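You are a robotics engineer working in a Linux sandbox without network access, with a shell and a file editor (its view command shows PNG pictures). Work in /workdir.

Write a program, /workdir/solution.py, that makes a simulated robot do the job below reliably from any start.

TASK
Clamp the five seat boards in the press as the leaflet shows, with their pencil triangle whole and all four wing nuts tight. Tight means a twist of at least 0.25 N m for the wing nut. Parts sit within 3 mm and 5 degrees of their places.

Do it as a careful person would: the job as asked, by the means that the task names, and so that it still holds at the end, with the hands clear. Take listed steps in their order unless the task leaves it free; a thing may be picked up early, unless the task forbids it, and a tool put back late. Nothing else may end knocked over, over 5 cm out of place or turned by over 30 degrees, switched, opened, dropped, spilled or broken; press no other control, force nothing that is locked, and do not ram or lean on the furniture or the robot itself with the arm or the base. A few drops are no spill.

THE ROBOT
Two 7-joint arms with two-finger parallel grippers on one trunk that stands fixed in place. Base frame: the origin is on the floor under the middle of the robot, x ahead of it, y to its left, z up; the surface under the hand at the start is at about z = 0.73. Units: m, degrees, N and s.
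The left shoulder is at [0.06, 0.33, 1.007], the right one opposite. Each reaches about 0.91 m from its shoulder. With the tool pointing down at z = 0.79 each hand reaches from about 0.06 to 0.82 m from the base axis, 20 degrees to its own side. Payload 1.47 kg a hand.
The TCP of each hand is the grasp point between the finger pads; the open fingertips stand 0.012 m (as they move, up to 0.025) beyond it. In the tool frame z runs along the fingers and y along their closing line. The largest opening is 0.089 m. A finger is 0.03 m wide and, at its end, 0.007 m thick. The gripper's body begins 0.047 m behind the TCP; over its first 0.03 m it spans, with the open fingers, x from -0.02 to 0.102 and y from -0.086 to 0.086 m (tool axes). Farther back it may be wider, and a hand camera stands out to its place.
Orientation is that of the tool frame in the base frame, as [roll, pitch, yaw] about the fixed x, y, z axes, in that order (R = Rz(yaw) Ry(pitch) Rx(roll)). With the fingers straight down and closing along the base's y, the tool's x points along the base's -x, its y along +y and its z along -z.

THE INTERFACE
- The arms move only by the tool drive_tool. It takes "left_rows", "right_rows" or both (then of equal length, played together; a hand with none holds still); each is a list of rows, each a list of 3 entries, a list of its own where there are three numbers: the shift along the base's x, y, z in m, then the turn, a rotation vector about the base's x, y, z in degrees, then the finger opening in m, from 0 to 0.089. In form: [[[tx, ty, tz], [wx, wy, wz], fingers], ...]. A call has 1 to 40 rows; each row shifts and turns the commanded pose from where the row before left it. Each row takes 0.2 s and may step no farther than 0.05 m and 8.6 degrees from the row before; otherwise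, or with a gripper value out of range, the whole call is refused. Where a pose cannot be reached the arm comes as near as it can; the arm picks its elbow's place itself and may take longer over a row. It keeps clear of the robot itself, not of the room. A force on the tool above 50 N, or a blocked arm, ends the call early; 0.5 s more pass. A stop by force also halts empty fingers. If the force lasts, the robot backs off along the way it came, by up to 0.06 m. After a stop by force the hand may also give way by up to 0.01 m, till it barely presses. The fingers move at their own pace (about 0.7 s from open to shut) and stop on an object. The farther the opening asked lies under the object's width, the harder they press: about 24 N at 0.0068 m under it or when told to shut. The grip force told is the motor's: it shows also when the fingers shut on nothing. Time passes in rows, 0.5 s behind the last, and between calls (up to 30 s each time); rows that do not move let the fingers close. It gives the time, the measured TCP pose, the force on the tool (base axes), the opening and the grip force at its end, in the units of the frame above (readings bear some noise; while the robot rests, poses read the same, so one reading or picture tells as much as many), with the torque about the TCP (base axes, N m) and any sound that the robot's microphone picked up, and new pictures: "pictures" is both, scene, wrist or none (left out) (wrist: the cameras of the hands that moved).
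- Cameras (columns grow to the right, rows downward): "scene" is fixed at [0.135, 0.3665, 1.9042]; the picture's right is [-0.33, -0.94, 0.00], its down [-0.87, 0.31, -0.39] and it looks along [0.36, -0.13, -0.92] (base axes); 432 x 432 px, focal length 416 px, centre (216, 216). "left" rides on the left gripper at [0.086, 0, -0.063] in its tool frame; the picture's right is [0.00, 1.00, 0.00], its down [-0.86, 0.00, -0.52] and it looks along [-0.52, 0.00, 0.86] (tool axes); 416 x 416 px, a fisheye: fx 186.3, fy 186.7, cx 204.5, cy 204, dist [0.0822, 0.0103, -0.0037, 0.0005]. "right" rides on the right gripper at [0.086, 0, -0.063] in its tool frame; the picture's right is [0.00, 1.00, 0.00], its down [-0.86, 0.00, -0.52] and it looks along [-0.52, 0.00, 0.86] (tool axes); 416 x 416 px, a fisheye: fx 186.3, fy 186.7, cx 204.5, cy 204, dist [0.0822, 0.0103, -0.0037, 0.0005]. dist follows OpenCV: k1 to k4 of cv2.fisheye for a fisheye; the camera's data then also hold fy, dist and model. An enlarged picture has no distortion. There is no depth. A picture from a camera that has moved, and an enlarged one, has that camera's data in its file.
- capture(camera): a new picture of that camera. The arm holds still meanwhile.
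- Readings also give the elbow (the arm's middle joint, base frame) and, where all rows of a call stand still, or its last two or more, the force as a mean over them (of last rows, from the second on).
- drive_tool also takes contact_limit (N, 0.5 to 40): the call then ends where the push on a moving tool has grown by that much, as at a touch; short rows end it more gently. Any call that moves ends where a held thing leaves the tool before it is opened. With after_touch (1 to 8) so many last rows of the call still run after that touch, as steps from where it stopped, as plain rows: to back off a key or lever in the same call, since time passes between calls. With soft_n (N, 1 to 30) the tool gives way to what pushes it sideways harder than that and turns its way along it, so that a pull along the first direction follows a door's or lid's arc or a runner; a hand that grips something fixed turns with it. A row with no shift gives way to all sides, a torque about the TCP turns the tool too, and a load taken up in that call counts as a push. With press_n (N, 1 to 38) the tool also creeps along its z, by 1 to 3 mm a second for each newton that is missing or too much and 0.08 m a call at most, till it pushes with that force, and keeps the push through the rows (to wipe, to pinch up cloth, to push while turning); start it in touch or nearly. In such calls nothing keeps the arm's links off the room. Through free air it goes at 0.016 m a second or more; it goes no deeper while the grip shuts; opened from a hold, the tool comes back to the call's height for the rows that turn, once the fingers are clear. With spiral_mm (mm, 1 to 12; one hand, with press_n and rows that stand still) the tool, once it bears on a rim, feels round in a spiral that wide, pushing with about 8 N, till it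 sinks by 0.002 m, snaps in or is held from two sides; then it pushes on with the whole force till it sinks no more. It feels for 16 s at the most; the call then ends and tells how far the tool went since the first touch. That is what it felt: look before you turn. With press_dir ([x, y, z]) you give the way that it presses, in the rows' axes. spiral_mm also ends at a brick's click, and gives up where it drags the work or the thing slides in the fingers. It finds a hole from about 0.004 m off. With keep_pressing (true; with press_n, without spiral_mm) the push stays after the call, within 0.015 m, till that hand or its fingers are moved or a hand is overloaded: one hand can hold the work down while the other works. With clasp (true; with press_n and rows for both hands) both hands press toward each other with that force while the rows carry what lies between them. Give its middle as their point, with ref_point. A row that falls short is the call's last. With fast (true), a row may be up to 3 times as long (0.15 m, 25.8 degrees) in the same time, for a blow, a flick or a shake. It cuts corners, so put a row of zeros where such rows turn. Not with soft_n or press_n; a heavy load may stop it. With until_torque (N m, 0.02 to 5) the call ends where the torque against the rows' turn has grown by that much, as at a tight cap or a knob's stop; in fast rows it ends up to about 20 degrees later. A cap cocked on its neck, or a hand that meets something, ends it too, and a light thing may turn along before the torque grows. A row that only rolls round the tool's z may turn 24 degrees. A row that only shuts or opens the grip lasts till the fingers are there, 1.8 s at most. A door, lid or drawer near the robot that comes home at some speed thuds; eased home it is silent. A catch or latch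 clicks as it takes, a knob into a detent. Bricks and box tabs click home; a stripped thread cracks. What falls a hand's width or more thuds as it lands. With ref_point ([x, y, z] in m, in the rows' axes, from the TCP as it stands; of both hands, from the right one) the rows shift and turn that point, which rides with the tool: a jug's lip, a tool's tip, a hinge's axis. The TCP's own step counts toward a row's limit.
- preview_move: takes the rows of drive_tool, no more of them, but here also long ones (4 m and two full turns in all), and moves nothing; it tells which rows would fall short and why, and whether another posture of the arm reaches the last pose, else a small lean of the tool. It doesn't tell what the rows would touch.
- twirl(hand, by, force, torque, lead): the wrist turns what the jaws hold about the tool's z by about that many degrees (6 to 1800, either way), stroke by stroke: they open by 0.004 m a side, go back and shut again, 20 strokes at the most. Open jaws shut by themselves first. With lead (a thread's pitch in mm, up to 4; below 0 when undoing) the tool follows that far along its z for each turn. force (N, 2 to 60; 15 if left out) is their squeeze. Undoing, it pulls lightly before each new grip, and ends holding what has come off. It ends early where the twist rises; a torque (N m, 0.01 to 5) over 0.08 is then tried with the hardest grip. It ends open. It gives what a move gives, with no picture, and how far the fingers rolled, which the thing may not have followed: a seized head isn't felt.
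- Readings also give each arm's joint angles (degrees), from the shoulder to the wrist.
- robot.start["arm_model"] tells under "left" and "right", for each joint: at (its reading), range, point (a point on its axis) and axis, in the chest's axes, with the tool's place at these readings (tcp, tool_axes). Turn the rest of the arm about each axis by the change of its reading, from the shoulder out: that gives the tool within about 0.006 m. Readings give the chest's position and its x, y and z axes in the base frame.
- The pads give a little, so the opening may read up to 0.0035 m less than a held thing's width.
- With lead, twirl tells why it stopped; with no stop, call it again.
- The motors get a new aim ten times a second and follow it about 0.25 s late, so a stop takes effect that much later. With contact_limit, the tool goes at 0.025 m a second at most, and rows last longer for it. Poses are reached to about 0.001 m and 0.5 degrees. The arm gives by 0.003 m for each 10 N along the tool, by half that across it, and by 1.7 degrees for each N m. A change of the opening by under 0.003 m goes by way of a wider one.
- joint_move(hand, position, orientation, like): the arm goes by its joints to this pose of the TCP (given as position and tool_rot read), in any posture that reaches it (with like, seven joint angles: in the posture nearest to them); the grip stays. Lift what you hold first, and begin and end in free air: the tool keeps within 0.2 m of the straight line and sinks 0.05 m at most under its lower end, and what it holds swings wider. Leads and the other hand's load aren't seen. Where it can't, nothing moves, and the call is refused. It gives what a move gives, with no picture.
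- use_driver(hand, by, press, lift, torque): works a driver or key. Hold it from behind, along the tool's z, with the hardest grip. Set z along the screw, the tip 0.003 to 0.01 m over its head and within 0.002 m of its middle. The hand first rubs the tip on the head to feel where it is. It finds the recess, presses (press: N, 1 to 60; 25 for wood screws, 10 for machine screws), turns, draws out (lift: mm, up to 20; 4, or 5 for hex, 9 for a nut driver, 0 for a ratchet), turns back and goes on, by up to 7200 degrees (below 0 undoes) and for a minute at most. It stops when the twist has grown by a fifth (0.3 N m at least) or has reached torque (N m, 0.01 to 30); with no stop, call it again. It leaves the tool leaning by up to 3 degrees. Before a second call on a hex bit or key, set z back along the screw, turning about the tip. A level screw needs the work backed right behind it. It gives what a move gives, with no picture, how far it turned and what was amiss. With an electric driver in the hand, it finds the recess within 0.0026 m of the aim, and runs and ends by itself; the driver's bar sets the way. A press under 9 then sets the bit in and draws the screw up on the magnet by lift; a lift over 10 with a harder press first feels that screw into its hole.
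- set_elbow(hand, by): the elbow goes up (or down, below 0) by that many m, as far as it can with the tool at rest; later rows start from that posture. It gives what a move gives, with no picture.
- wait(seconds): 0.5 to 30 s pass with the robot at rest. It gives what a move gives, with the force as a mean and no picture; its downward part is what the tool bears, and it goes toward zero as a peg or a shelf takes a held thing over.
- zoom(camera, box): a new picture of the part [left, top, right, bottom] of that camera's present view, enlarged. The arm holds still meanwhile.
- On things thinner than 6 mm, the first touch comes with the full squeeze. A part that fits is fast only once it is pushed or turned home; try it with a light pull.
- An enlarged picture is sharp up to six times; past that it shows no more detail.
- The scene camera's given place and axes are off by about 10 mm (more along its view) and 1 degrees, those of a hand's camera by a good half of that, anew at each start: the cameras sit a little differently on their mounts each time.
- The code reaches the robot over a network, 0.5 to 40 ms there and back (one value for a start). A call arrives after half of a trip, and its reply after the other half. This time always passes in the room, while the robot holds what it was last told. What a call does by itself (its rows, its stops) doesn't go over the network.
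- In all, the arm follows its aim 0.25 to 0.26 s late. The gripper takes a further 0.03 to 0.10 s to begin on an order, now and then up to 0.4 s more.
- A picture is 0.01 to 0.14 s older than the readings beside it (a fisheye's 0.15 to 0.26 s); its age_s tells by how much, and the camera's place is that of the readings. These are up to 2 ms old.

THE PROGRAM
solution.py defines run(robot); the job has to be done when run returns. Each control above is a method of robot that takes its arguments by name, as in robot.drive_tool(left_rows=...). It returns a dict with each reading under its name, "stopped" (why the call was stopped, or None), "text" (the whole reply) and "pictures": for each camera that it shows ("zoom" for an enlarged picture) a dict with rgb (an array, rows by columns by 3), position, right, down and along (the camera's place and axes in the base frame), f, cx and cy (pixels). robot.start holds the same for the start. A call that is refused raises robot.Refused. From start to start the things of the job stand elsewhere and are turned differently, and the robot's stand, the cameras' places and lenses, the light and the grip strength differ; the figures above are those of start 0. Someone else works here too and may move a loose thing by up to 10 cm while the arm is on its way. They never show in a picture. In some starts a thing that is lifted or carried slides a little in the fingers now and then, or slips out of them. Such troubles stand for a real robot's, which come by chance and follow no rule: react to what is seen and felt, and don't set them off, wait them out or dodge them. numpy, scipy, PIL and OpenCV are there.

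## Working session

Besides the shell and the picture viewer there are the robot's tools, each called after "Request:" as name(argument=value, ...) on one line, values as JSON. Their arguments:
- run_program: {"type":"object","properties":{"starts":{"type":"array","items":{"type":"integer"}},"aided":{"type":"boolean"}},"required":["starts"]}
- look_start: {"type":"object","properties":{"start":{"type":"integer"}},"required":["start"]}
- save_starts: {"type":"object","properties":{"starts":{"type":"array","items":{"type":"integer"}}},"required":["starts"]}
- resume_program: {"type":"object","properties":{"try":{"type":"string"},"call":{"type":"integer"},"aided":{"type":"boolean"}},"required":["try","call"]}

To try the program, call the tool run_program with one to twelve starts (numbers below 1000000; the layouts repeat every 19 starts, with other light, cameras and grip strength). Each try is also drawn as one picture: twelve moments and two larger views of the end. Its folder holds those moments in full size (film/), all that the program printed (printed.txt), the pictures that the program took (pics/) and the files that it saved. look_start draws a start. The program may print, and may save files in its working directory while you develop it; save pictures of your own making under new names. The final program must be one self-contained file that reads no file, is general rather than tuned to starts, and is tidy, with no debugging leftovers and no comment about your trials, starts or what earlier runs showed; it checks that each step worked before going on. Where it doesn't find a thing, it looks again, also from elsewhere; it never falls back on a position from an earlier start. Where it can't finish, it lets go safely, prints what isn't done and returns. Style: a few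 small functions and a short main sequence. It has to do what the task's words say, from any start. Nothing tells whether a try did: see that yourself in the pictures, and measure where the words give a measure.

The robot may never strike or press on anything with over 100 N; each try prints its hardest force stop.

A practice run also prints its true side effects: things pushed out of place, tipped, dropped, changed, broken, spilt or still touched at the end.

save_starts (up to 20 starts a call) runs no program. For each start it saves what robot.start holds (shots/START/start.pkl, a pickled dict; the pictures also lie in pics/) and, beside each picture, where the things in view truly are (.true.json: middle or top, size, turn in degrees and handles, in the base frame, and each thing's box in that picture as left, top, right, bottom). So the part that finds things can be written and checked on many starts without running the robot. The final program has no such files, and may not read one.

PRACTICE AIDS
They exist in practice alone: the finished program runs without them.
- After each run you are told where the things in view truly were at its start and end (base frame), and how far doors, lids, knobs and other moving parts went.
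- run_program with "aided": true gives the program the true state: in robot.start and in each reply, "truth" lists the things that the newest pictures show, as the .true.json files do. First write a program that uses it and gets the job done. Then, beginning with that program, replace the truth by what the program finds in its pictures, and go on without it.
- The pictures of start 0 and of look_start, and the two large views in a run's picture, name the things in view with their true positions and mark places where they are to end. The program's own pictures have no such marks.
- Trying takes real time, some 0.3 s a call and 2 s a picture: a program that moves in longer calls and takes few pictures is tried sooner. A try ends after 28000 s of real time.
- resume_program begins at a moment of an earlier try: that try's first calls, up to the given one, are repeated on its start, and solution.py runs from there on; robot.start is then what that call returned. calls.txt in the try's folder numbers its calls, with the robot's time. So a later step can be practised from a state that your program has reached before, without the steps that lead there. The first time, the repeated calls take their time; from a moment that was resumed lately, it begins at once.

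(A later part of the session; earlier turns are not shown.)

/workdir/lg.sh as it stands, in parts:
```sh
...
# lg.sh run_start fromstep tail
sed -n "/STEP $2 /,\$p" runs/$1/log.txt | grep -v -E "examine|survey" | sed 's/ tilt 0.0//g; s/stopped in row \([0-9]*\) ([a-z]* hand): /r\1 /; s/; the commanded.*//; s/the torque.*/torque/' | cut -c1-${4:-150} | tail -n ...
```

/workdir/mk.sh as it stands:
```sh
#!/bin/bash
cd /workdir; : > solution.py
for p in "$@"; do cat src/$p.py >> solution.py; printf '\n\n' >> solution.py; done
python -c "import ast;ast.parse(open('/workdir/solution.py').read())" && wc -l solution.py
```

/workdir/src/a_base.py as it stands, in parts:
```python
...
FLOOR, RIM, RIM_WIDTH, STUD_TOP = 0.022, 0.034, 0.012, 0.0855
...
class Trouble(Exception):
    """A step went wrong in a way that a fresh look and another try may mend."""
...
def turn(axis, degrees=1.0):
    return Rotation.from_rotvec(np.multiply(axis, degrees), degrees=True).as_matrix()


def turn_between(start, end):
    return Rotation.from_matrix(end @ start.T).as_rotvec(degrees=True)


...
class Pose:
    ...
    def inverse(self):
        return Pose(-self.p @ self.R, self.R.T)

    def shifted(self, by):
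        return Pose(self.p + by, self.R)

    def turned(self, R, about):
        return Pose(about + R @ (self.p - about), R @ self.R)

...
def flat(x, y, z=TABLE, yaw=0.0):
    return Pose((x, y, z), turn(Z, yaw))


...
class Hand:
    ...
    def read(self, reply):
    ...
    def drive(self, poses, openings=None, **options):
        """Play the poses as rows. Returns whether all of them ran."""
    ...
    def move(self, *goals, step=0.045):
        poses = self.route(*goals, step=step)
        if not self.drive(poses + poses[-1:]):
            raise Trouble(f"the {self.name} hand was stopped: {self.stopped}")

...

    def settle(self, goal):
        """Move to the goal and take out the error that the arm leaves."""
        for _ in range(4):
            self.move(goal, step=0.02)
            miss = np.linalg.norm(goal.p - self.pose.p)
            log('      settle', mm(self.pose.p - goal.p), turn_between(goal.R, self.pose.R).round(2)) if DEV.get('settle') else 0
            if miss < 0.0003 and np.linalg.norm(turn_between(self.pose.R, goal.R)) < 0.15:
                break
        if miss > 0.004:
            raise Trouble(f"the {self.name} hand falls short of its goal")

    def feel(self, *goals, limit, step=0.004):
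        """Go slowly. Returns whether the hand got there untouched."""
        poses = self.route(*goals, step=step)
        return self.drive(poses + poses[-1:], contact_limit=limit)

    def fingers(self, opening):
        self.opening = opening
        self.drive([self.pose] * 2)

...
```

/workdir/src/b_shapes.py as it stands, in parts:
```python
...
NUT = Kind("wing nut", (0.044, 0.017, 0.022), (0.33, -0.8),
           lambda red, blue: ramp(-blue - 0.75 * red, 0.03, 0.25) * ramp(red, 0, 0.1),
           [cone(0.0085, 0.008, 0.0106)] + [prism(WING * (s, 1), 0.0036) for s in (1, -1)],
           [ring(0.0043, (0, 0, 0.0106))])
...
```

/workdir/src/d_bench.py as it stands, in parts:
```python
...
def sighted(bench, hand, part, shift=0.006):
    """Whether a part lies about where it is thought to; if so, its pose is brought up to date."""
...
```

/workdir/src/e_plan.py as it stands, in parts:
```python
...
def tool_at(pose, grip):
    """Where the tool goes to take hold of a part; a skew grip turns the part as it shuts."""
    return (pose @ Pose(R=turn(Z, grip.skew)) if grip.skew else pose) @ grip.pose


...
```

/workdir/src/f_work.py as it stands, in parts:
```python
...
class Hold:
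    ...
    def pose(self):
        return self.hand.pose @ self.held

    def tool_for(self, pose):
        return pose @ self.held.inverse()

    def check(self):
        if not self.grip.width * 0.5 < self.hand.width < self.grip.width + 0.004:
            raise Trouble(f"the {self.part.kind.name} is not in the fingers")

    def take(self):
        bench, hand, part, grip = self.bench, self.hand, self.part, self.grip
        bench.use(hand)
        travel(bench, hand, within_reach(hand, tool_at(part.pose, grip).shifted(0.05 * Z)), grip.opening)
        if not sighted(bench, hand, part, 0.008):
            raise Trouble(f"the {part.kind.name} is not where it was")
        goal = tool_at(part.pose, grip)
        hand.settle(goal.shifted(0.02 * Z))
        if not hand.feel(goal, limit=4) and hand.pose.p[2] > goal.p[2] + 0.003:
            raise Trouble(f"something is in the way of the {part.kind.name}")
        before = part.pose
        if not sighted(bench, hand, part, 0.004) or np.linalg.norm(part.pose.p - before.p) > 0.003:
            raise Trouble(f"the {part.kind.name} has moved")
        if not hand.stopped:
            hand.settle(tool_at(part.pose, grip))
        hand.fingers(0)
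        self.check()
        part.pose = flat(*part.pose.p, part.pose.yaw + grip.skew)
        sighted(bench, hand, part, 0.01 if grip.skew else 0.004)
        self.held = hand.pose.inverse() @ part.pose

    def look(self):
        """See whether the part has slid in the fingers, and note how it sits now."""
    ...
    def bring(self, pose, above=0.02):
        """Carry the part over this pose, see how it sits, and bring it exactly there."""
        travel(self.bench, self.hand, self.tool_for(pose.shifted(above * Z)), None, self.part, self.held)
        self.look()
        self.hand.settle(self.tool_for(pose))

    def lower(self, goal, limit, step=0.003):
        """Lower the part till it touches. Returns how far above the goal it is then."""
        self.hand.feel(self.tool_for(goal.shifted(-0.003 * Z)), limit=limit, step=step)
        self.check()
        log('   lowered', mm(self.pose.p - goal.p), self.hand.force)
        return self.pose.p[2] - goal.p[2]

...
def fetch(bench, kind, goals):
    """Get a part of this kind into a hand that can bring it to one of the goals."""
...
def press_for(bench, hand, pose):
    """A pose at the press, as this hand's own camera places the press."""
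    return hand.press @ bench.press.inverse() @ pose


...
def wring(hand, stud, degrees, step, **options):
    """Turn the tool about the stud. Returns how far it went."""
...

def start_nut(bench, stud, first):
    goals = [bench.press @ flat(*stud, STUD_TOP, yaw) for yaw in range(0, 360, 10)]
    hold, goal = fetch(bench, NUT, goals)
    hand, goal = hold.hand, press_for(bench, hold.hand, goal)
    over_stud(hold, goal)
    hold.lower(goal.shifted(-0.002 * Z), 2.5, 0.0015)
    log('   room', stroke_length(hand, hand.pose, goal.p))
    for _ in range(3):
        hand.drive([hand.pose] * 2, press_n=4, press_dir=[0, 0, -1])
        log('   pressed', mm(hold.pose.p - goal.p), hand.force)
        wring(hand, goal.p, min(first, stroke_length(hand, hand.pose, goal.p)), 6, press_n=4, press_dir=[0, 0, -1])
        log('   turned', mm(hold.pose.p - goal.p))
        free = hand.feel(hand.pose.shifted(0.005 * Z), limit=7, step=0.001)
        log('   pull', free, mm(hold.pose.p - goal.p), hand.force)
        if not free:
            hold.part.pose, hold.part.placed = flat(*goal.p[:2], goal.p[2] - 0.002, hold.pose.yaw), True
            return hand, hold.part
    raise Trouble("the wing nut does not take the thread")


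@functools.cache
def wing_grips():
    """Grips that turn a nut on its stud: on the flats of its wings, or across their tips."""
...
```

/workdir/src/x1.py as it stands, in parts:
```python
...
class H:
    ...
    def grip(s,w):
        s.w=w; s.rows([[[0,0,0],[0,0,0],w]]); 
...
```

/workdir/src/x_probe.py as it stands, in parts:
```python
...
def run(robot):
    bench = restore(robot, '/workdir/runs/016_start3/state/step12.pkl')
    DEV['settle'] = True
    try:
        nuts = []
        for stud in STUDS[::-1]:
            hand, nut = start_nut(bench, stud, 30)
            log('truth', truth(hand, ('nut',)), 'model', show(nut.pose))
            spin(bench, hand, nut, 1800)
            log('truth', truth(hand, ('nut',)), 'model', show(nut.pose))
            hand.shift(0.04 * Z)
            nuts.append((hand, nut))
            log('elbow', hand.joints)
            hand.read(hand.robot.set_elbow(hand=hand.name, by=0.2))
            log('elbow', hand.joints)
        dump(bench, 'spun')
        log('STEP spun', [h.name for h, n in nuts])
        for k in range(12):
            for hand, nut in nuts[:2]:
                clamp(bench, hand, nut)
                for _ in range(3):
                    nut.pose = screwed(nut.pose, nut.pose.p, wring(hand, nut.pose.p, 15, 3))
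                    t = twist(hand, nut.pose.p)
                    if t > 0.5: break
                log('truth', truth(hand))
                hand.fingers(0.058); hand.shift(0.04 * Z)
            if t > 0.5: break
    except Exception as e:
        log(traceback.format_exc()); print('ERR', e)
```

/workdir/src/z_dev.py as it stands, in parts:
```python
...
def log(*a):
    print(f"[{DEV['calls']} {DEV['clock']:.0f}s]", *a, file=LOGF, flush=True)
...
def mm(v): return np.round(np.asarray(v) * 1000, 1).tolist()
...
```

```bash
cd /workdir && ls runs/017_start3/fits runs/017_start3/pics; ls runs/016_start*/fits | grep hand_wing; grep -n "TAKE wing" -A14 runs/016_start14/log.txt | cut -c1-170 | grep -v sighted | head -40; cat fitm.py
```

```text
runs/017_start3/fits:
0669_si_wingnut_0.91.jpg
0675_si_wingnut_0.83.jpg
0681_si_wingnut_0.73.jpg
0683_hand_wingnut_0.80.jpg

runs/017_start3/pics:
716_zoom.json
716_zoom.png
720_zoom.json
720_zoom.png
727_zoom.json
727_zoom.png
733_zoom.json
733_zoom.png
735_zoom.json
735_zoom.png
0634_hand_wingnut_0.82.jpg
0786_hand_wingnut_0.00.jpg
0814_hand_wingnut_0.45.jpg
0684_hand_wingnut_1.00.jpg
236:[617 798s] TAKE wing nut right pitch 0 at [-0.0, -0.0, 37.2] open 0.035 skew 0 from [516.8, -242.0, 730.0] yaw 166.9 tilt 0.0 [570.7, -5.4, 815.5] yaw -99.8 tilt 0.0
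240-[634 822s]    in hand 0.82 [-0.3, -1.4, 0.4] [ 0.   -3.79  0.  ] moved 0.1 wing nut 0.82 [569.2, -7.1, 841.1] yaw -100.0 tilt 4.0
241-[639 827s]    stop: stopped in row 7 (right hand): touch; the 
242-[639 827s]    lowered [-0.1, -0.1, -0.3] [-0.5 -0.2  0.4]
243-[639 827s]    room 190
244-[640 828s]    pressed [-0.1, -0.0, -2.3] [-2.3 -1.8  4.8]
245-[641 830s]    wring 30 30.0 twist 0.08 [-0.06  0.04  0.08] [-1.9 -1.1  3.3] 0.0044 [-0.7, -0.6, 35.2]
246-[641 830s]    turned [-0.1, -0.0, -2.4]
247-[642 832s]    stop: stopped in row 7 (right hand): touch; the 
248-[642 832s]    pull False [-0.1, -0.0, -2.4] [-0.3 -0.8 -2.1]
249-[649 842s]    grip 0 0.043 0.0436 [-2.1 -1.9  0.6] [ 0.02 -0.02  0.02] [ -0.2  41.4  42.7  90.3 -31.1  60.8 -88.9]
250-[650 849s]    wring 250 250.0 twist 0.04 [ 0.   -0.02  0.04] [-2.4 -2.2  0.7] 0.0436 [0.2, 0.1, 29.9]
--
310:[794 1188s] TAKE wing nut left pitch 0 at [0.0, 0.0, 37.2] open 0.035 skew 0 from [460.0, 41.1, 730.0] yaw -0.0 tilt 0.0 [569.7, 298.6, 815.5] yaw 50.2 tilt 0.0
311-[796 1193s] UNWIND right [ -6.4 -29.2 -16.5 134.2  -8.3  74.2 -18.4] [360.3, -480.3, 1020.6]
312-[797 1194s]    -> [-26.8 -27.9   0.2 134.5   0.1  73.5 -26.5] [359.8, -479.9, 1020.1]
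316-[814 1220s]    in hand 0.45 [-2.5, -3.3, 3.4] [  0.   -16.46  -0.  ] moved 0.4 wing nut 0.45 [566.8, 295.3, 845.7] yaw 49.9 tilt 16.5
317-[819 1225s]    stop: stopped in row 3 (left hand): touch; the c
318-[819 1225s]    lowered [0.8, -0.1, 9.7] [-0.7  0.4  0.5]
319-[819 1225s]    room 200
320-[820 1226s]    pressed [1.2, -0.1, 7.7] [-1.7  0.2  3.7]
321-[821 1228s]    wring 50 50.1 twist -0.001 [0.02 0.03 0.  ] [-0.5 -0.5  3.4] 0.0042 [-0.4, -1.8, 44.5]
322-[821 1228s]    turned [0.8, -1.0, 7.6]
323-[822 1230s]    pull True [0.8, -1.0, 10.7] [ 0.   0.2 -0.5]
324-[823 1231s]    pressed [0.7, -0.8, 7.9] [-0.4  0.4 -0.7]
import cv2, glob, sys, numpy as np
fs=[glob.glob(f'runs/{a.split(":")[0]}/fits/{int(a.split(":")[1]):04d}*')[0] for a in sys.argv[1:]]
ims=[cv2.imread(f) for f in fs]
if all(i.shape[1]<500 for i in ims):
    while len(ims)%3: ims.append(ims[0]*0)
    ims=[np.hstack(ims[k:k+3]) for k in range(0,len(ims),3)]
w=max(i.shape[1] for i in ims)
cv2.imwrite('m.png',np.vstack([np.pad(i,((0,0),(0,w-i.shape[1]),(0,0))) for i in ims]))
```

```bash
cd /workdir && python fitm.py 017_start3:681 017_start3:683 016_start3:684 016_start14:634 016_start14:786 016_start14:814
```

```text
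(no output)
```

View /workdir/m.png

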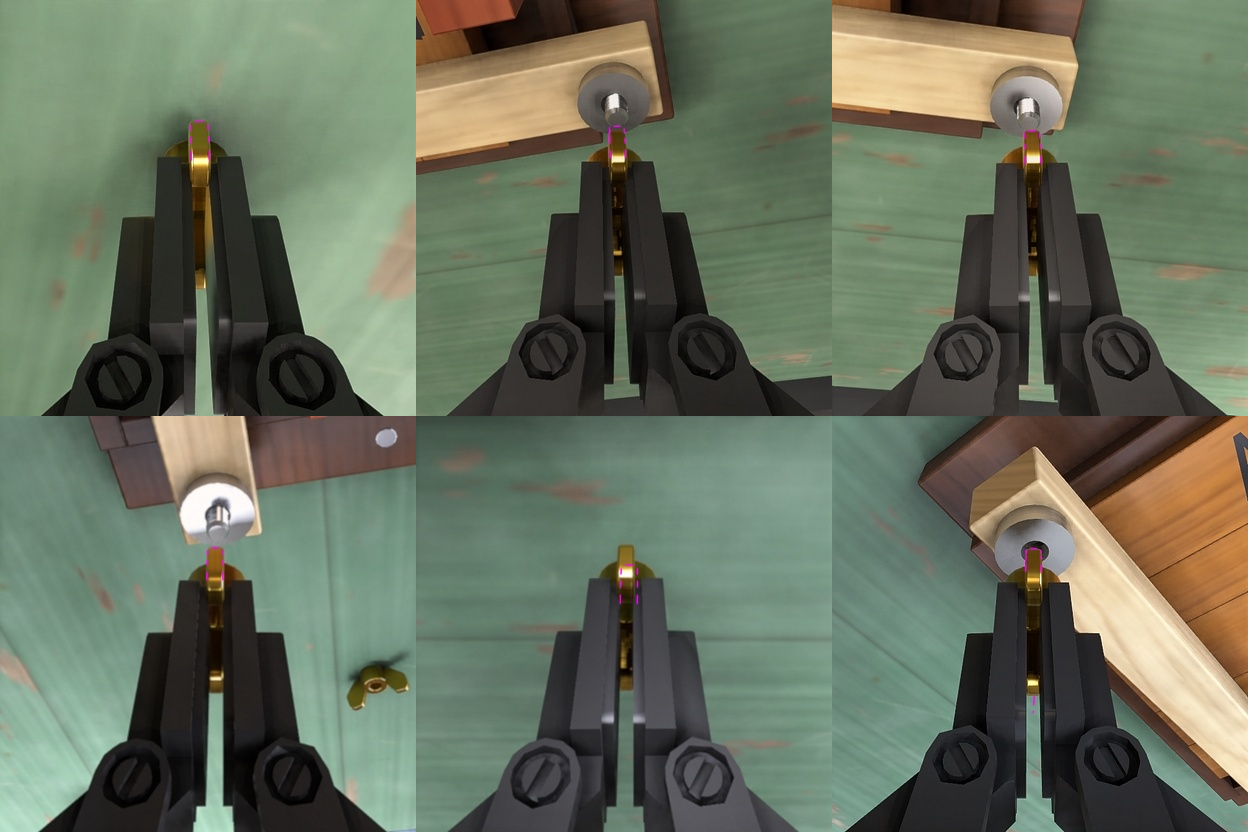

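```bash
cd /workdir && python - <<'E'
def sub(f,a,b):
    s=open(f).read(); assert s.count(a)==1,(f,a,s.count(a)); open(f,'w').write(s.replace(a,b))
f='src/a_base.py'
s=open(f).read(); i=s.index('    def settle(self, goal):'); j=s.index('    def feel(')
open(f,'w').write(s[:i]+'''    def settle(self, goal, within=0.002):
        """Move to the goal, and again if the arm misses it."""
        for _ in range(3):
            self.move(goal, step=0.02)
            miss = np.linalg.norm(goal.p - self.pose.p)
            if miss < within:
                break
        if miss > 0.004:
            raise Trouble(f"the {self.name} hand falls short of its goal")

'''+s[j:])
f='src/f_work.py'
sub(f,'''        if not hand.stopped:
            hand.settle(tool_at(part.pose, grip))
        hand.fingers(0)
        self.check()
        part.pose = flat(*part.pose.p, part.pose.yaw + grip.skew)
        sighted(bench, hand, part, 0.01 if grip.skew else 0.004)
        self.held = hand.pose.inverse() @ part.pose
''','''        if not hand.stopped and np.linalg.norm(tool_at(part.pose, grip).p - hand.pose.p) > 0.0015:
            hand.settle(tool_at(part.pose, grip), 0.0015)
        hand.fingers(0)
        self.check()
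        spin = turn_between(part.pose.R, self.pose.R)[2]
        across = hand.pose.R[:, 1] * (1, 1, 0)
        part.pose = part.pose.turned(turn(Z, spin), part.pose.p)
        part.pose = part.pose.shifted(across * ((self.pose.p - part.pose.p) @ across))
        self.held = hand.pose.inverse() @ part.pose
''')
sub(f,'''        self.look()
        self.hand.settle(self.tool_for(pose))
''','''        if self.part.kind is not NUT:
            self.look()
        self.hand.settle(self.tool_for(pose))
''')
s=open(f).read(); i=s.index('def start_nut('); j=s.index('@functools.cache\ndef wing_grips')
open(f,'w').write(s[:i]+'''def start_nut(bench, stud):
    goals = [bench.press @ flat(*stud, STUD_TOP, yaw) for yaw in range(0, 360, 10)]
    hold, goal = fetch(bench, NUT, goals)
    hand, goal = hold.hand, press_for(bench, hold.hand, goal)
    hold.bring(goal.shifted(0.01 * Z), 0.005)
    for _ in range(3):
        hold.lower(goal.shifted(-0.002 * Z), 2.5, 0.002)
        hand.drive([hand.pose] * 3, press_n=6, press_dir=[0, 0, -1], spiral_mm=3)
        log('   spiral', mm(hold.pose.p - goal.p), hand.force, hand.stopped)
        wring(hand, goal.p, 50, 6, press_n=4, press_dir=[0, 0, -1])
        log('   turned', mm(hold.pose.p - goal.p))
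        hand.drive([hand.pose.shifted(0.003 * Z)] * 3)
        log('   pull', mm(hold.pose.p - goal.p), hand.force)
        if hand.force[2] < -4:
            hold.part.pose, hold.part.placed = flat(*goal.p[:2], goal.p[2] - 0.0025, hold.pose.yaw), True
            return hand, hold.part
        hand.settle(hold.tool_for(goal.shifted(0.008 * Z)))
    raise Trouble("the wing nut does not take the thread")


'''+s[j:])
sub('src/x_probe.py','start_nut(bench, stud, 30)','start_nut(bench, stud)')
E
./mk.sh a_base b_shapes c_map d_bench e_plan f_work z_dev x_probe
```

```text
1640 solution.py
```

Request:
resume_program(try="016_start3", call=665, aided=true)

```text
start 3: the program ran to its end; ended at 879 s after 24 calls; force stops 0; side effects: press nut1 is still touched; picture: runs/018_start3/film.png
truly, at the start (base frame, m): seat board middle [0.663, 0.438, 0.74], turned 1.0 degrees; seat board middle [0.891, 0.44, 0.74], turned -40.0 degrees; seat board middle [0.45, 0.272, 0.74], turned 169.0 degrees; seat board middle [0.731, 0.415, 0.74], turned -177.0 degrees; seat board middle [0.572, 0.452, 0.74], turned -10.0 degrees; wedge block middle [0.586, -0.268, 0.753], turned 176.0 degrees; clamping bar middle [0.401, -0.129, 0.743], turned -2.0 degrees; clamping bar middle [0.696, -0.189, 0.743], turned 0.0 degrees; thick washer middle [0.638, -0.32, 0.734], turned 143.0 degrees; thick washer middle [0.693, -0.242, 0.734], turned 115.0 degrees; thick washer middle [0.336, -0.194, 0.734], turned -167.0 degrees; thick washer middle [0.82, -0.313, 0.734], turned 27.0 degrees; wing nut middle [0.765, -0.371, 0.741], turned -119.0 degrees; wing nut middle [0.341, -0.3, 0.741], turned 105.0 degrees; wing nut middle [0.571, -0.396, 0.741], turned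 -74.0 degrees; wing nut middle [0.532, -0.256, 0.741], turned 54.0 degrees
truly, at the end (base frame, m): seat board middle [0.645, 0.198, 0.762], turned -90.0 degrees; seat board middle [0.645, 0.156, 0.762], turned -90.0 degrees; seat board middle [0.645, 0.112, 0.762], turned -90.0 degrees; seat board middle [0.646, 0.066, 0.762], turned -90.0 degrees; seat board middle [0.646, 0.024, 0.762], turned -90.0 degrees; wedge block middle [0.646, -0.013, 0.775], turned 90.0 degrees; clamping bar middle [0.72, 0.098, 0.785], turned 90.0 degrees; clamping bar middle [0.571, 0.098, 0.785], turned 90.0 degrees; thick washer middle [0.72, -0.055, 0.802], turned -176.0 degrees; thick washer middle [0.57, 0.248, 0.802], turned -133.0 degrees; thick washer middle [0.721, 0.25, 0.802], turned -85.0 degrees; wing nut middle [0.765, -0.371, 0.741], turned -119.0 degrees; wing nut middle [0.577, -0.053, 0.845], turned 171.0 degrees; wing nut middle [0.571, -0.396, 0.741], turned -74.0 degrees; wing nut middle [0.532, -0.256, 0.741], turned 54.0 degrees; leaflet middle [0.915, 0.101, 0.863], turned -87.0 degrees
ERR the left hand falls short of its goal
```

```bash
cd /workdir; cut -c1-220 runs/018_start3/log.txt | sed 's/stopped in row \([0-9]*\) ([a-z]* hand): /r\1 /; s/; the commanded.*//' | head -70; tail -16 runs/018_start3/joints.txt
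```

```text
[665 0s] TAKE wing nut left pitch 0 at [-0.0, -0.0, 37.2] open 0.035 skew 0 from [341.4, -300.3, 730.0] yaw 105.1 tilt 0.0 [570.8, -55.5, 815.5] yaw 170.2 tilt 0.0
[669 823s] sighted True wing nut 0.89 [340.9, -299.4, 730.0] yaw 105.9 tilt 0.0
[672 826s] sighted True wing nut 0.84 [341.2, -299.6, 730.0] yaw 106.1 tilt 0.0
[676 838s]    stop: r8 touch; the c
[676 838s]    lowered [0.1, -1.0, 1.9] [-0.3 -0.9  0.8]
[677 845s]    stop: r3 it sank and bears again, or is held from two sides; the comm
[677 845s]    spiral [-1.5, 0.4, -2.1] [-0.5 -0.6  1.4] r3 it sank and bears again, or is held from two sides
[678 847s]    wring 50 49.9 twist 0.081 [0.05 0.02 0.08] [-2.4  0.5  3.5] 0.0039 [-0.9, 0.7, 34.1]
[678 847s]    turned [-1.1, 1.0, -2.3]
[679 848s]    pull [-1.1, 1.0, -2.3] [-1.3 -1.2 -1.9]
[683 854s]    stop: r6 touch; the c
[683 854s]    lowered [-1.3, 0.5, -0.1] [-2.3 -1.1  0.1]
[684 871s]    spiral [-1.1, 0.5, -2.5] [ 0.7 -4.9  3.9] None
[685 874s]    wring 50 50.3 twist 0.056 [-0.05  0.02  0.05] [ 0.  -5.7  2.2] 0.0039 [-1.1, 1.0, 33.6]
[685 874s]    turned [-0.9, 0.8, -2.8]
[686 875s]    pull [-0.9, 0.7, -2.8] [ 4.2 -7.  -0.8]
[689 879s] Traceback (most recent call last):
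  File "solution.py", line 1616, in run
    hand, nut = start_nut(bench, stud)
                ~~~~~~~~~^^^^^^^^^^^^^
  File "solution.py", line 1424, in start_nut
    hand.settle(hold.tool_for(goal.shifted(0.008 * Z)))
    ~~~~~~~~~~~^^^^^^^^^^^^^^^^^^^^^^^^^^^^^^^^^^^^^^^^
  File "solution.py", line 298, in settle
    raise Trouble(f"the {self.name} hand falls short of its goal")
<run_path>.Trouble: the left hand falls short of its goal

674 left [0.5711, -0.0552, 0.8666] [179.9, 0.2, -10.1] [57.5, 42.6, -29.7, 77.8, 21.8, 65.4, 15.1] 0.0039
675 left [0.5716, -0.0555, 0.8618] [179.9, 0.2, -9.6] [57.4, 43.0, -29.6, 77.9, 22.0, 64.9, 15.5] 0.0039
676 left [0.5714, -0.0565, 0.8518] [179.9, 0.2, -9.6] [57.3, 43.7, -29.2, 78.4, 22.2, 63.7, 15.4] 0.0039
677 left [0.5697, -0.0551, 0.8498] [-180.0, 0.1, -9.9] [57.1, 43.2, -28.6, 79.4, 21.7, 62.9, 15.3] 0.0039
678 left [0.5699, -0.0548, 0.8496] [179.9, 0.1, -59.8] [50.0, 41.1, -18.2, 79.8, 13.5, 61.4, -30.3] 0.0039
679 left [0.5699, -0.0548, 0.8496] [179.9, 0.1, -59.7] [50.0, 41.1, -18.1, 79.8, 13.6, 61.4, -30.2] 0.0039
680 left [0.5754, -0.055, 0.8643] [179.7, -0.1, -9.6] [54.7, 42.3, -26.0, 77.5, 19.3, 64.3, 16.6] 0.0039
681 left [0.5679, -0.0554, 0.8557] [180.0, 0.2, -10.1] [55.4, 41.9, -25.8, 79.5, 19.1, 63.1, 16.5] 0.0039
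682 left [0.5711, -0.0565, 0.8591] [180.0, 0.2, -10.1] [55.0, 42.4, -25.7, 78.1, 19.1, 64.1, 16.6] 0.0039
683 left [0.57, -0.055, 0.8498] [179.9, 0.3, -9.6] [54.9, 42.7, -25.5, 79.1, 19.4, 62.8, 16.8] 0.0039
684 left [0.5696, -0.0548, 0.8494] [179.7, -0.8, -11.5] [54.3, 41.3, -23.8, 81.2, 17.8, 60.4, 15.7] 0.0039
685 left [0.5697, -0.0545, 0.8491] [-180.0, -1.0, -61.8] [46.5, 39.5, -13.1, 81.8, 10.2, 59.0, -30.6] 0.0039
686 left [0.5697, -0.0545, 0.8491] [180.0, -1.1, -61.9] [46.5, 39.3, -13.0, 82.0, 10.2, 58.7, -30.7] 0.0039
687 left [0.5698, -0.0548, 0.8496] [179.7, 0.1, -10.0] [52.1, 41.3, -21.2, 80.1, 16.1, 61.5, 18.1] 0.0039
688 left [0.5692, -0.0547, 0.8525] [179.9, 1.2, -9.7] [51.6, 41.8, -20.9, 78.5, 16.1, 63.5, 18.4] 0.0039
689 left [0.575, -0.0525, 0.8762] [-179.9, -0.7, -9.3] [52.1, 40.0, -21.9, 78.1, 15.1, 64.2, 19.2] 0.0039
```

```bash
cd /workdir && python - <<'E'
def sub(f,a,b):
    s=open(f).read(); assert s.count(a)==1,(f,a,s.count(a)); open(f,'w').write(s.replace(a,b))
f='src/f_work.py'
sub(f,'''        hand.drive([hand.pose.shifted(0.003 * Z)] * 3)
        log('   pull', mm(hold.pose.p - goal.p), hand.force)
        if hand.force[2] < -4:
''','''        seated = hand.pose
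        hand.feel(seated.shifted(0.006 * Z), limit=12, step=0.002)
        log('   pull', mm(hold.pose.p - goal.p), hand.force)
        if hand.pose.p[2] < seated.p[2] + 0.0012:
''')
E
./mk.sh a_base b_shapes c_map d_bench e_plan f_work z_dev x_probe
```

```text
1641 solution.py
```

Request:
resume_program(try="016_start3", call=665, aided=true)

```text
start 3: the program ran to its end; ended at 1556 s after 319 calls; force stops 0; side effects: none; picture: runs/019_start3/film.png
truly, at the start (base frame, m): seat board middle [0.663, 0.438, 0.74], turned 1.0 degrees; seat board middle [0.891, 0.44, 0.74], turned -40.0 degrees; seat board middle [0.45, 0.272, 0.74], turned 169.0 degrees; seat board middle [0.731, 0.415, 0.74], turned -177.0 degrees; seat board middle [0.572, 0.452, 0.74], turned -10.0 degrees; wedge block middle [0.586, -0.268, 0.753], turned 176.0 degrees; clamping bar middle [0.401, -0.129, 0.743], turned -2.0 degrees; clamping bar middle [0.696, -0.189, 0.743], turned 0.0 degrees; thick washer middle [0.638, -0.32, 0.734], turned 143.0 degrees; thick washer middle [0.693, -0.242, 0.734], turned 115.0 degrees; thick washer middle [0.336, -0.194, 0.734], turned -167.0 degrees; thick washer middle [0.82, -0.313, 0.734], turned 27.0 degrees; wing nut middle [0.765, -0.371, 0.741], turned -119.0 degrees; wing nut middle [0.341, -0.3, 0.741], turned 105.0 degrees; wing nut middle [0.571, -0.396, 0.741], turned -74.0 degrees; wing nut middle [0.532, -0.256, 0.741], turned 54.0 degrees
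truly, at the end (base frame, m): seat board middle [0.645, 0.198, 0.762], turned -90.0 degrees; seat board middle [0.645, 0.156, 0.762], turned -90.0 degrees; seat board middle [0.645, 0.112, 0.762], turned -90.0 degrees; seat board middle [0.646, 0.066, 0.762], turned -90.0 degrees; seat board middle [0.646, 0.024, 0.762], turned -90.0 degrees; wedge block middle [0.646, -0.013, 0.775], turned 90.0 degrees; clamping bar middle [0.72, 0.098, 0.785], turned 90.0 degrees; clamping bar middle [0.571, 0.098, 0.785], turned 90.0 degrees; thick washer middle [0.72, -0.055, 0.802], turned -176.0 degrees; thick washer middle [0.57, 0.248, 0.802], turned -133.0 degrees; thick washer middle [0.721, 0.25, 0.802], turned -85.0 degrees; thick washer middle [0.57, -0.054, 0.802], turned 104.0 degrees; wing nut middle [0.72, 0.249, 0.818], turned 149.0 degrees; wing nut middle [0.57, -0.055, 0.816], turned 123.0 degrees; wing nut middle [0.72, -0.055, 0.818], turned -1.0 degrees; wing nut middle [0.57, 0.249, 0.817], turned 8.0 degrees
```

```bash
cd /workdir; cut -c1-200 runs/019_start3/log.txt | sed 's/stopped in row \([0-9]*\) ([a-z]* hand): /r\1 /; s/; the commanded.*//' | grep -v sighted | sed -n '1,/STEP spun/p' | awk '/spun/{n++; if(n%10>2 && n%10!=0) next} {print}'
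```

```text
[665 0s] TAKE wing nut left pitch 0 at [-0.0, -0.0, 37.2] open 0.035 skew 0 from [341.4, -300.3, 730.0] yaw 105.1 tilt 0.0 [570.8, -55.5, 815.5] yaw 170.2 tilt 0.0
[676 838s]    stop: r8 touch; the c
[676 838s]    lowered [-0.4, 0.2, -0.4] [-3.5  1.6  1.8]
[677 853s]    stop: r3 it sank and bears again, or is held from two sides; the comm
[677 853s]    spiral [-0.3, 0.2, -2.7] [-0.3  0.6 -0.4] r3 it sank and bears again, or is held from two sides
[678 855s]    wring 50 49.9 twist 0.04 [0.03 0.03 0.04] [-1.8  0.8  3.3] 0.0039 [-0.8, 0.2, 34.1]
[678 855s]    turned [-0.6, -0.2, -2.8]
[679 856s]    pull [-0.6, -0.2, -2.8] [ 1.1 -4.7 -6.4]
[680 856s] truth [('nut', [570.0, -55.0, 824.0], 119.0, 0)] model [570.8, -55.5, 813.0] yaw 118.8 tilt 0.0
[682 863s]    spun 66 5.1 model [570.8, -55.5, 812.8] 53 [ 61.3  45.2 -35.7  78.4  27.2  64.9  75.1] [-0.5  0.2  0. ] [1.7, 1.6, 3.6] 0.0
[683 870s]    spun 180 6.4 model [570.8, -55.5, 812.1] -127 [ 61.4  45.5 -35.4  78.5  27.5  64.7  75.3] [0.4 0.2 0.2] [-0.8, -1.3, -0.3] 0.0
[691 919s]    spun 180 6.1 model [570.8, -55.5, 807.1] -127 [ 62.   45.9 -36.   79.2  28.1  63.7  74.9] [ 0.1  0.6 -0.5] [-0.5, -0.6, -0.9] 0.0
[692 922s]    spun 114 3.5 model [570.8, -55.5, 806.8] 119 [ 45.6  40.6 -12.1  80.1   9.2  60.2 -43.6] [-0.5  0.4 -0.3] [0.5, 0.6, 1.6] 0.0
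[693 922s] truth [('nut', [570.0, -55.0, 818.0], 119.0, 0)] model [570.8, -55.5, 806.8] yaw 118.8 tilt 0.0
[694 924s] elbow [ 45.5  38.  -12.   77.4   8.3  65.3 -43. ]
[695 924s] elbow [ 45.4  38.  -12.   77.4   8.3  65.3 -43. ]
[695 924s] RELAY wing nut right pitch 0 at [0.0, 0.0, 37.2] open 0.035 skew 0 from [532.3, -256.5, 730.0] yaw 53.8 tilt 0.0 [460.0, -40.0, 730.0] yaw -30.0 tilt 0.0
[697 930s] UNWIND left [ 18.5 -35.7 -35.5 134.1 -20.5  77.2  -6.8] [359.4, 480.3, 1016.8]
[698 931s]    -> [-27.2 -28.    0.6 134.6   0.2  73.3 -26.7] [359.8, 480.0, 1019.6]
[707 947s]    stop: r4 touch; the 
[707 947s]    lowered [0.8, -0.1, 0.2] [0.2 0.1 0.7]
[710 949s] TAKE wing nut left pitch 0 at [0.0, 0.0, 37.2] open 0.035 skew 0 from [460.8, -39.9, 730.0] yaw -29.9 tilt 0.0 [569.8, 248.5, 815.5] yaw 20.2 tilt 0.0
[712 954s] UNWIND right [  8.2 -32.4 -27.5 134.3 -14.9  75.5 -11.4] [360.8, -477.2, 1019.9]
[713 955s]    -> [-26.7 -28.1   0.1 134.8   0.1  73.2 -26.8] [359.8, -479.9, 1019.3]
[725 980s]    stop: r7 touch; the c
[725 980s]    lowered [-0.7, -0.1, 0.0] [ 0.8 -1.4 -3. ]
[726 993s]    stop: r3 it sank and bears again, or is held from two sides; the comm
[726 993s]    spiral [-1.0, -0.7, -1.8] [-0.7  0.3  0.7] r3 it sank and bears again, or is held from two sides
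[727 995s]    wring 50 49.9 twist 0.05 [0.   0.02 0.05] [-3.1  0.4  2.9] 0.0041 [0.3, 0.1, 35.2]
[727 995s]    turned [-1.3, 1.2, -2.2]
[728 996s]    pull [-1.3, 1.2, -2.2] [ 2.7  1.2 -7.9]
[729 996s] truth [('nut', [570.0, -55.0, 818.0], 119.0, 0), ('nut', [570.0, 249.0, 824.0], -27.0, 0)] model [569.8, 248.5, 813.0] yaw -26.5 tilt 0.0
[731 1003s]    spun 73 5.2 model [569.8, 248.5, 812.7] -99 [ -1.5  16.7  11.3 115.4  -4.6  48.1  93.2] [0.1 0.3 0.2] [0.2, -0.7, 5.6] 0.0
[739 1052s]    spun 180 6.1 model [569.8, 248.5, 807.7] -99 [ -0.7  17.6  10.4 116.   -4.5  46.7  93.2] [-0.1  0.  -0.2] [-0.7, -0.6, -0.5] 0.0
[740 1058s]    spun 180 6.1 model [569.8, 248.5, 807.1] 81 [ -0.3  17.7   9.8 115.6  -4.3  47.3  93. ] [ 0.5 -0.6  0.5] [-0.4, 1.6, 0.7] 0.0
[741 1062s]    spun 107 3.6 model [569.8, 248.5, 806.8] -27 [-17.4  20.   28.4 115.5 -12.5  47.7 -22.5] [ 0.3  0.5 -0.1] [-0.2, -1.3, -0.4] 0.0
[742 1062s] truth [('nut', [570.0, -55.0, 818.0], 119.0, 0), ('nut', [570.0, 249.0, 818.0], -28.0, 0)] model [569.8, 248.5, 806.8] yaw -26.5 tilt 0.0
[743 1063s] elbow [-18.2  16.2  29.4 113.4  -9.7  53.  -24.4]
[744 1064s] elbow [-18.2  16.2  29.3 113.4  -9.7  53.  -24.4]
[744 1064s] TAKE wing nut right pitch 8 at [4.8, -0.0, 38.0] open 0.035 skew 0 from [571.3, -397.1, 730.0] yaw 105.7 tilt 0.0 [720.8, -55.0, 815.5] yaw -129.8 tilt 0.0
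[758 1091s]    stop: r8 touch; the 
[758 1091s]    lowered [-0.8, -0.4, 0.1] [-0.2  0.2 -0.1]
[759 1108s]    spiral [-0.9, -0.4, -2.3] [4.9 3.9 0.9] None
[760 1111s]    wring 50 49.6 twist 0.029 [ 0.06 -0.01  0.05] [4.1 3.2 2.9] 0.0039 [-6.1, 0.4, 35.7]
[760 1111s]    turned [-1.2, 0.6, -2.5]
[761 1112s]    pull [-1.1, 0.6, -2.5] [ 5.6  3.3 -1.7]
[762 1112s] truth [('nut', [570.0, -55.0, 818.0], 119.0, 0), ('nut', [720.0, -55.0, 824.0], -1.0, 0), ('nut', [570.0, 249.0, 818.0], -28.0, 0)] model [719.9, -55.8, 813.0] yaw 178.7 tilt 0.0
[772 1163s]    spun 180 6.2 model [719.9, -55.8, 808.4] -67 [  3.6  62.4  42.6  52.1 -39.3  72.8 -75.4] [-1.   0.2  0.4] [-0.4, 0.7, 0.7] 4.0
[773 1170s]    spun 180 6.6 model [719.9, -55.8, 807.8] 113 [  3.4  62.4  42.3  52.3 -38.8  72.5 -75.9] [0.1 0.6 0.1] [0.2, -0.4, 0.3] 4.0
[774 1176s]    spun 180 6.0 model [719.9, -55.8, 807.1] -67 [  3.3  62.6  42.6  52.2 -38.8  72.5 -75.4] [-0.4 -0.7 -0.4] [-0.0, -0.2, -0.5] 4.0
[776 1179s] truth [('nut', [570.0, -55.0, 818.0], 119.0, 0), ('nut', [720.0, -55.0, 818.0], -1.0, 0), ('nut', [570.0, 249.0, 818.0], -28.0, 0)] model [719.9, -55.8, 806.8] yaw 178.7 tilt 0.0
[777 1181s] elbow [ 10.5  57.4  27.4  48.4 -23.7  74.5  46.6]
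[778 1182s] elbow [ 16.1  55.6  14.4  48.7 -12.2  73.   42.5]
[778 1182s] RELAY wing nut right pitch 8 at [4.8, -0.0, 38.0] open 0.035 skew 0 from [764.8, -372.6, 730.0] yaw -119.1 tilt 0.0 [540.0, -120.0, 730.0] yaw 180.0 tilt 0.0
[789 1201s]    stop: r5 touch; the 
[789 1201s]    lowered [0.1, 0.4, -0.0] [-0.6 -0.7  0.6]
[792 1203s] TAKE wing nut left pitch 8 at [4.8, -0.0, 38.0] open 0.035 skew 0 from [540.0, -119.6, 730.0] yaw -180.0 tilt 0.0 [719.8, 249.0, 815.5] yaw -159.8 tilt 0.0
[806 1238s]    stop: r7 touch; the c
[806 1238s]    lowered [-0.2, -0.5, -0.1] [-0.5 -0.8  0.3]
[807 1247s]    stop: r3 it sank and bears again, or is held from two sides; the comm
[807 1247s]    spiral [-0.1, -0.5, -2.1] [-0.1 -0.3  0.3] r3 it sank and bears again, or is held from two sides
[808 1249s]    wring 50 50.2 twist 0.05 [0.02 0.1  0.06] [-0.1  1.9  3.1] 0.0039 [-5.5, 3.5, 34.6]
[808 1249s]    turned [-0.4, 0.1, -2.6]
[809 1251s]    pull [-0.4, 0.1, -2.6] [ 2.7 -1.6 -5.2]
[810 1251s] truth [('nut', [720.0, 249.0, 824.0], 149.0, 0), ('nut', [570.0, -55.0, 818.0], 119.0, 0), ('nut', [720.0, -55.0, 818.0], -1.0, 0), ('nut', [570.0, 249.0, 818.0], -28.0, 0)] model [719.8, 
[819 1296s]    spun 180 6.1 model [719.8, 249.0, 809.0] 83 [ -4.3  47.4  17.7  69.4 -14.1  65.3  96.8] [ 1.1 -0.6  0.2] [0.4, 0.8, -0.4] 0.0
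[820 1302s]    spun 180 6.3 model [719.8, 249.0, 808.4] -97 [ -4.1  46.8  17.3  70.5 -13.7  64.4  97. ] [-0.2 -0.5  0.2] [-0.7, 0.1, -0.7] 0.0
[821 1308s]    spun 180 6.1 model [719.8, 249.0, 807.8] 83 [ -4.1  47.6  17.8  69.  -14.4  65.7  97.1] [0.5 0.6 0.4] [0.9, -0.4, 1.7] 0.0
[824 1318s] truth [('nut', [720.0, 249.0, 818.0], 149.0, 0), ('nut', [570.0, -55.0, 818.0], 119.0, 0), ('nut', [720.0, -55.0, 818.0], -1.0, 0), ('nut', [570.0, 249.0, 818.0], -28.0, 0)] model [719.8, 
[825 1319s] elbow [-16.8  50.7  41.3  65.9 -32.   74.2 -23.7]
[826 1320s] elbow [ -6.2  45.6  21.4  67.  -16.1  70.3 -30.9]
```

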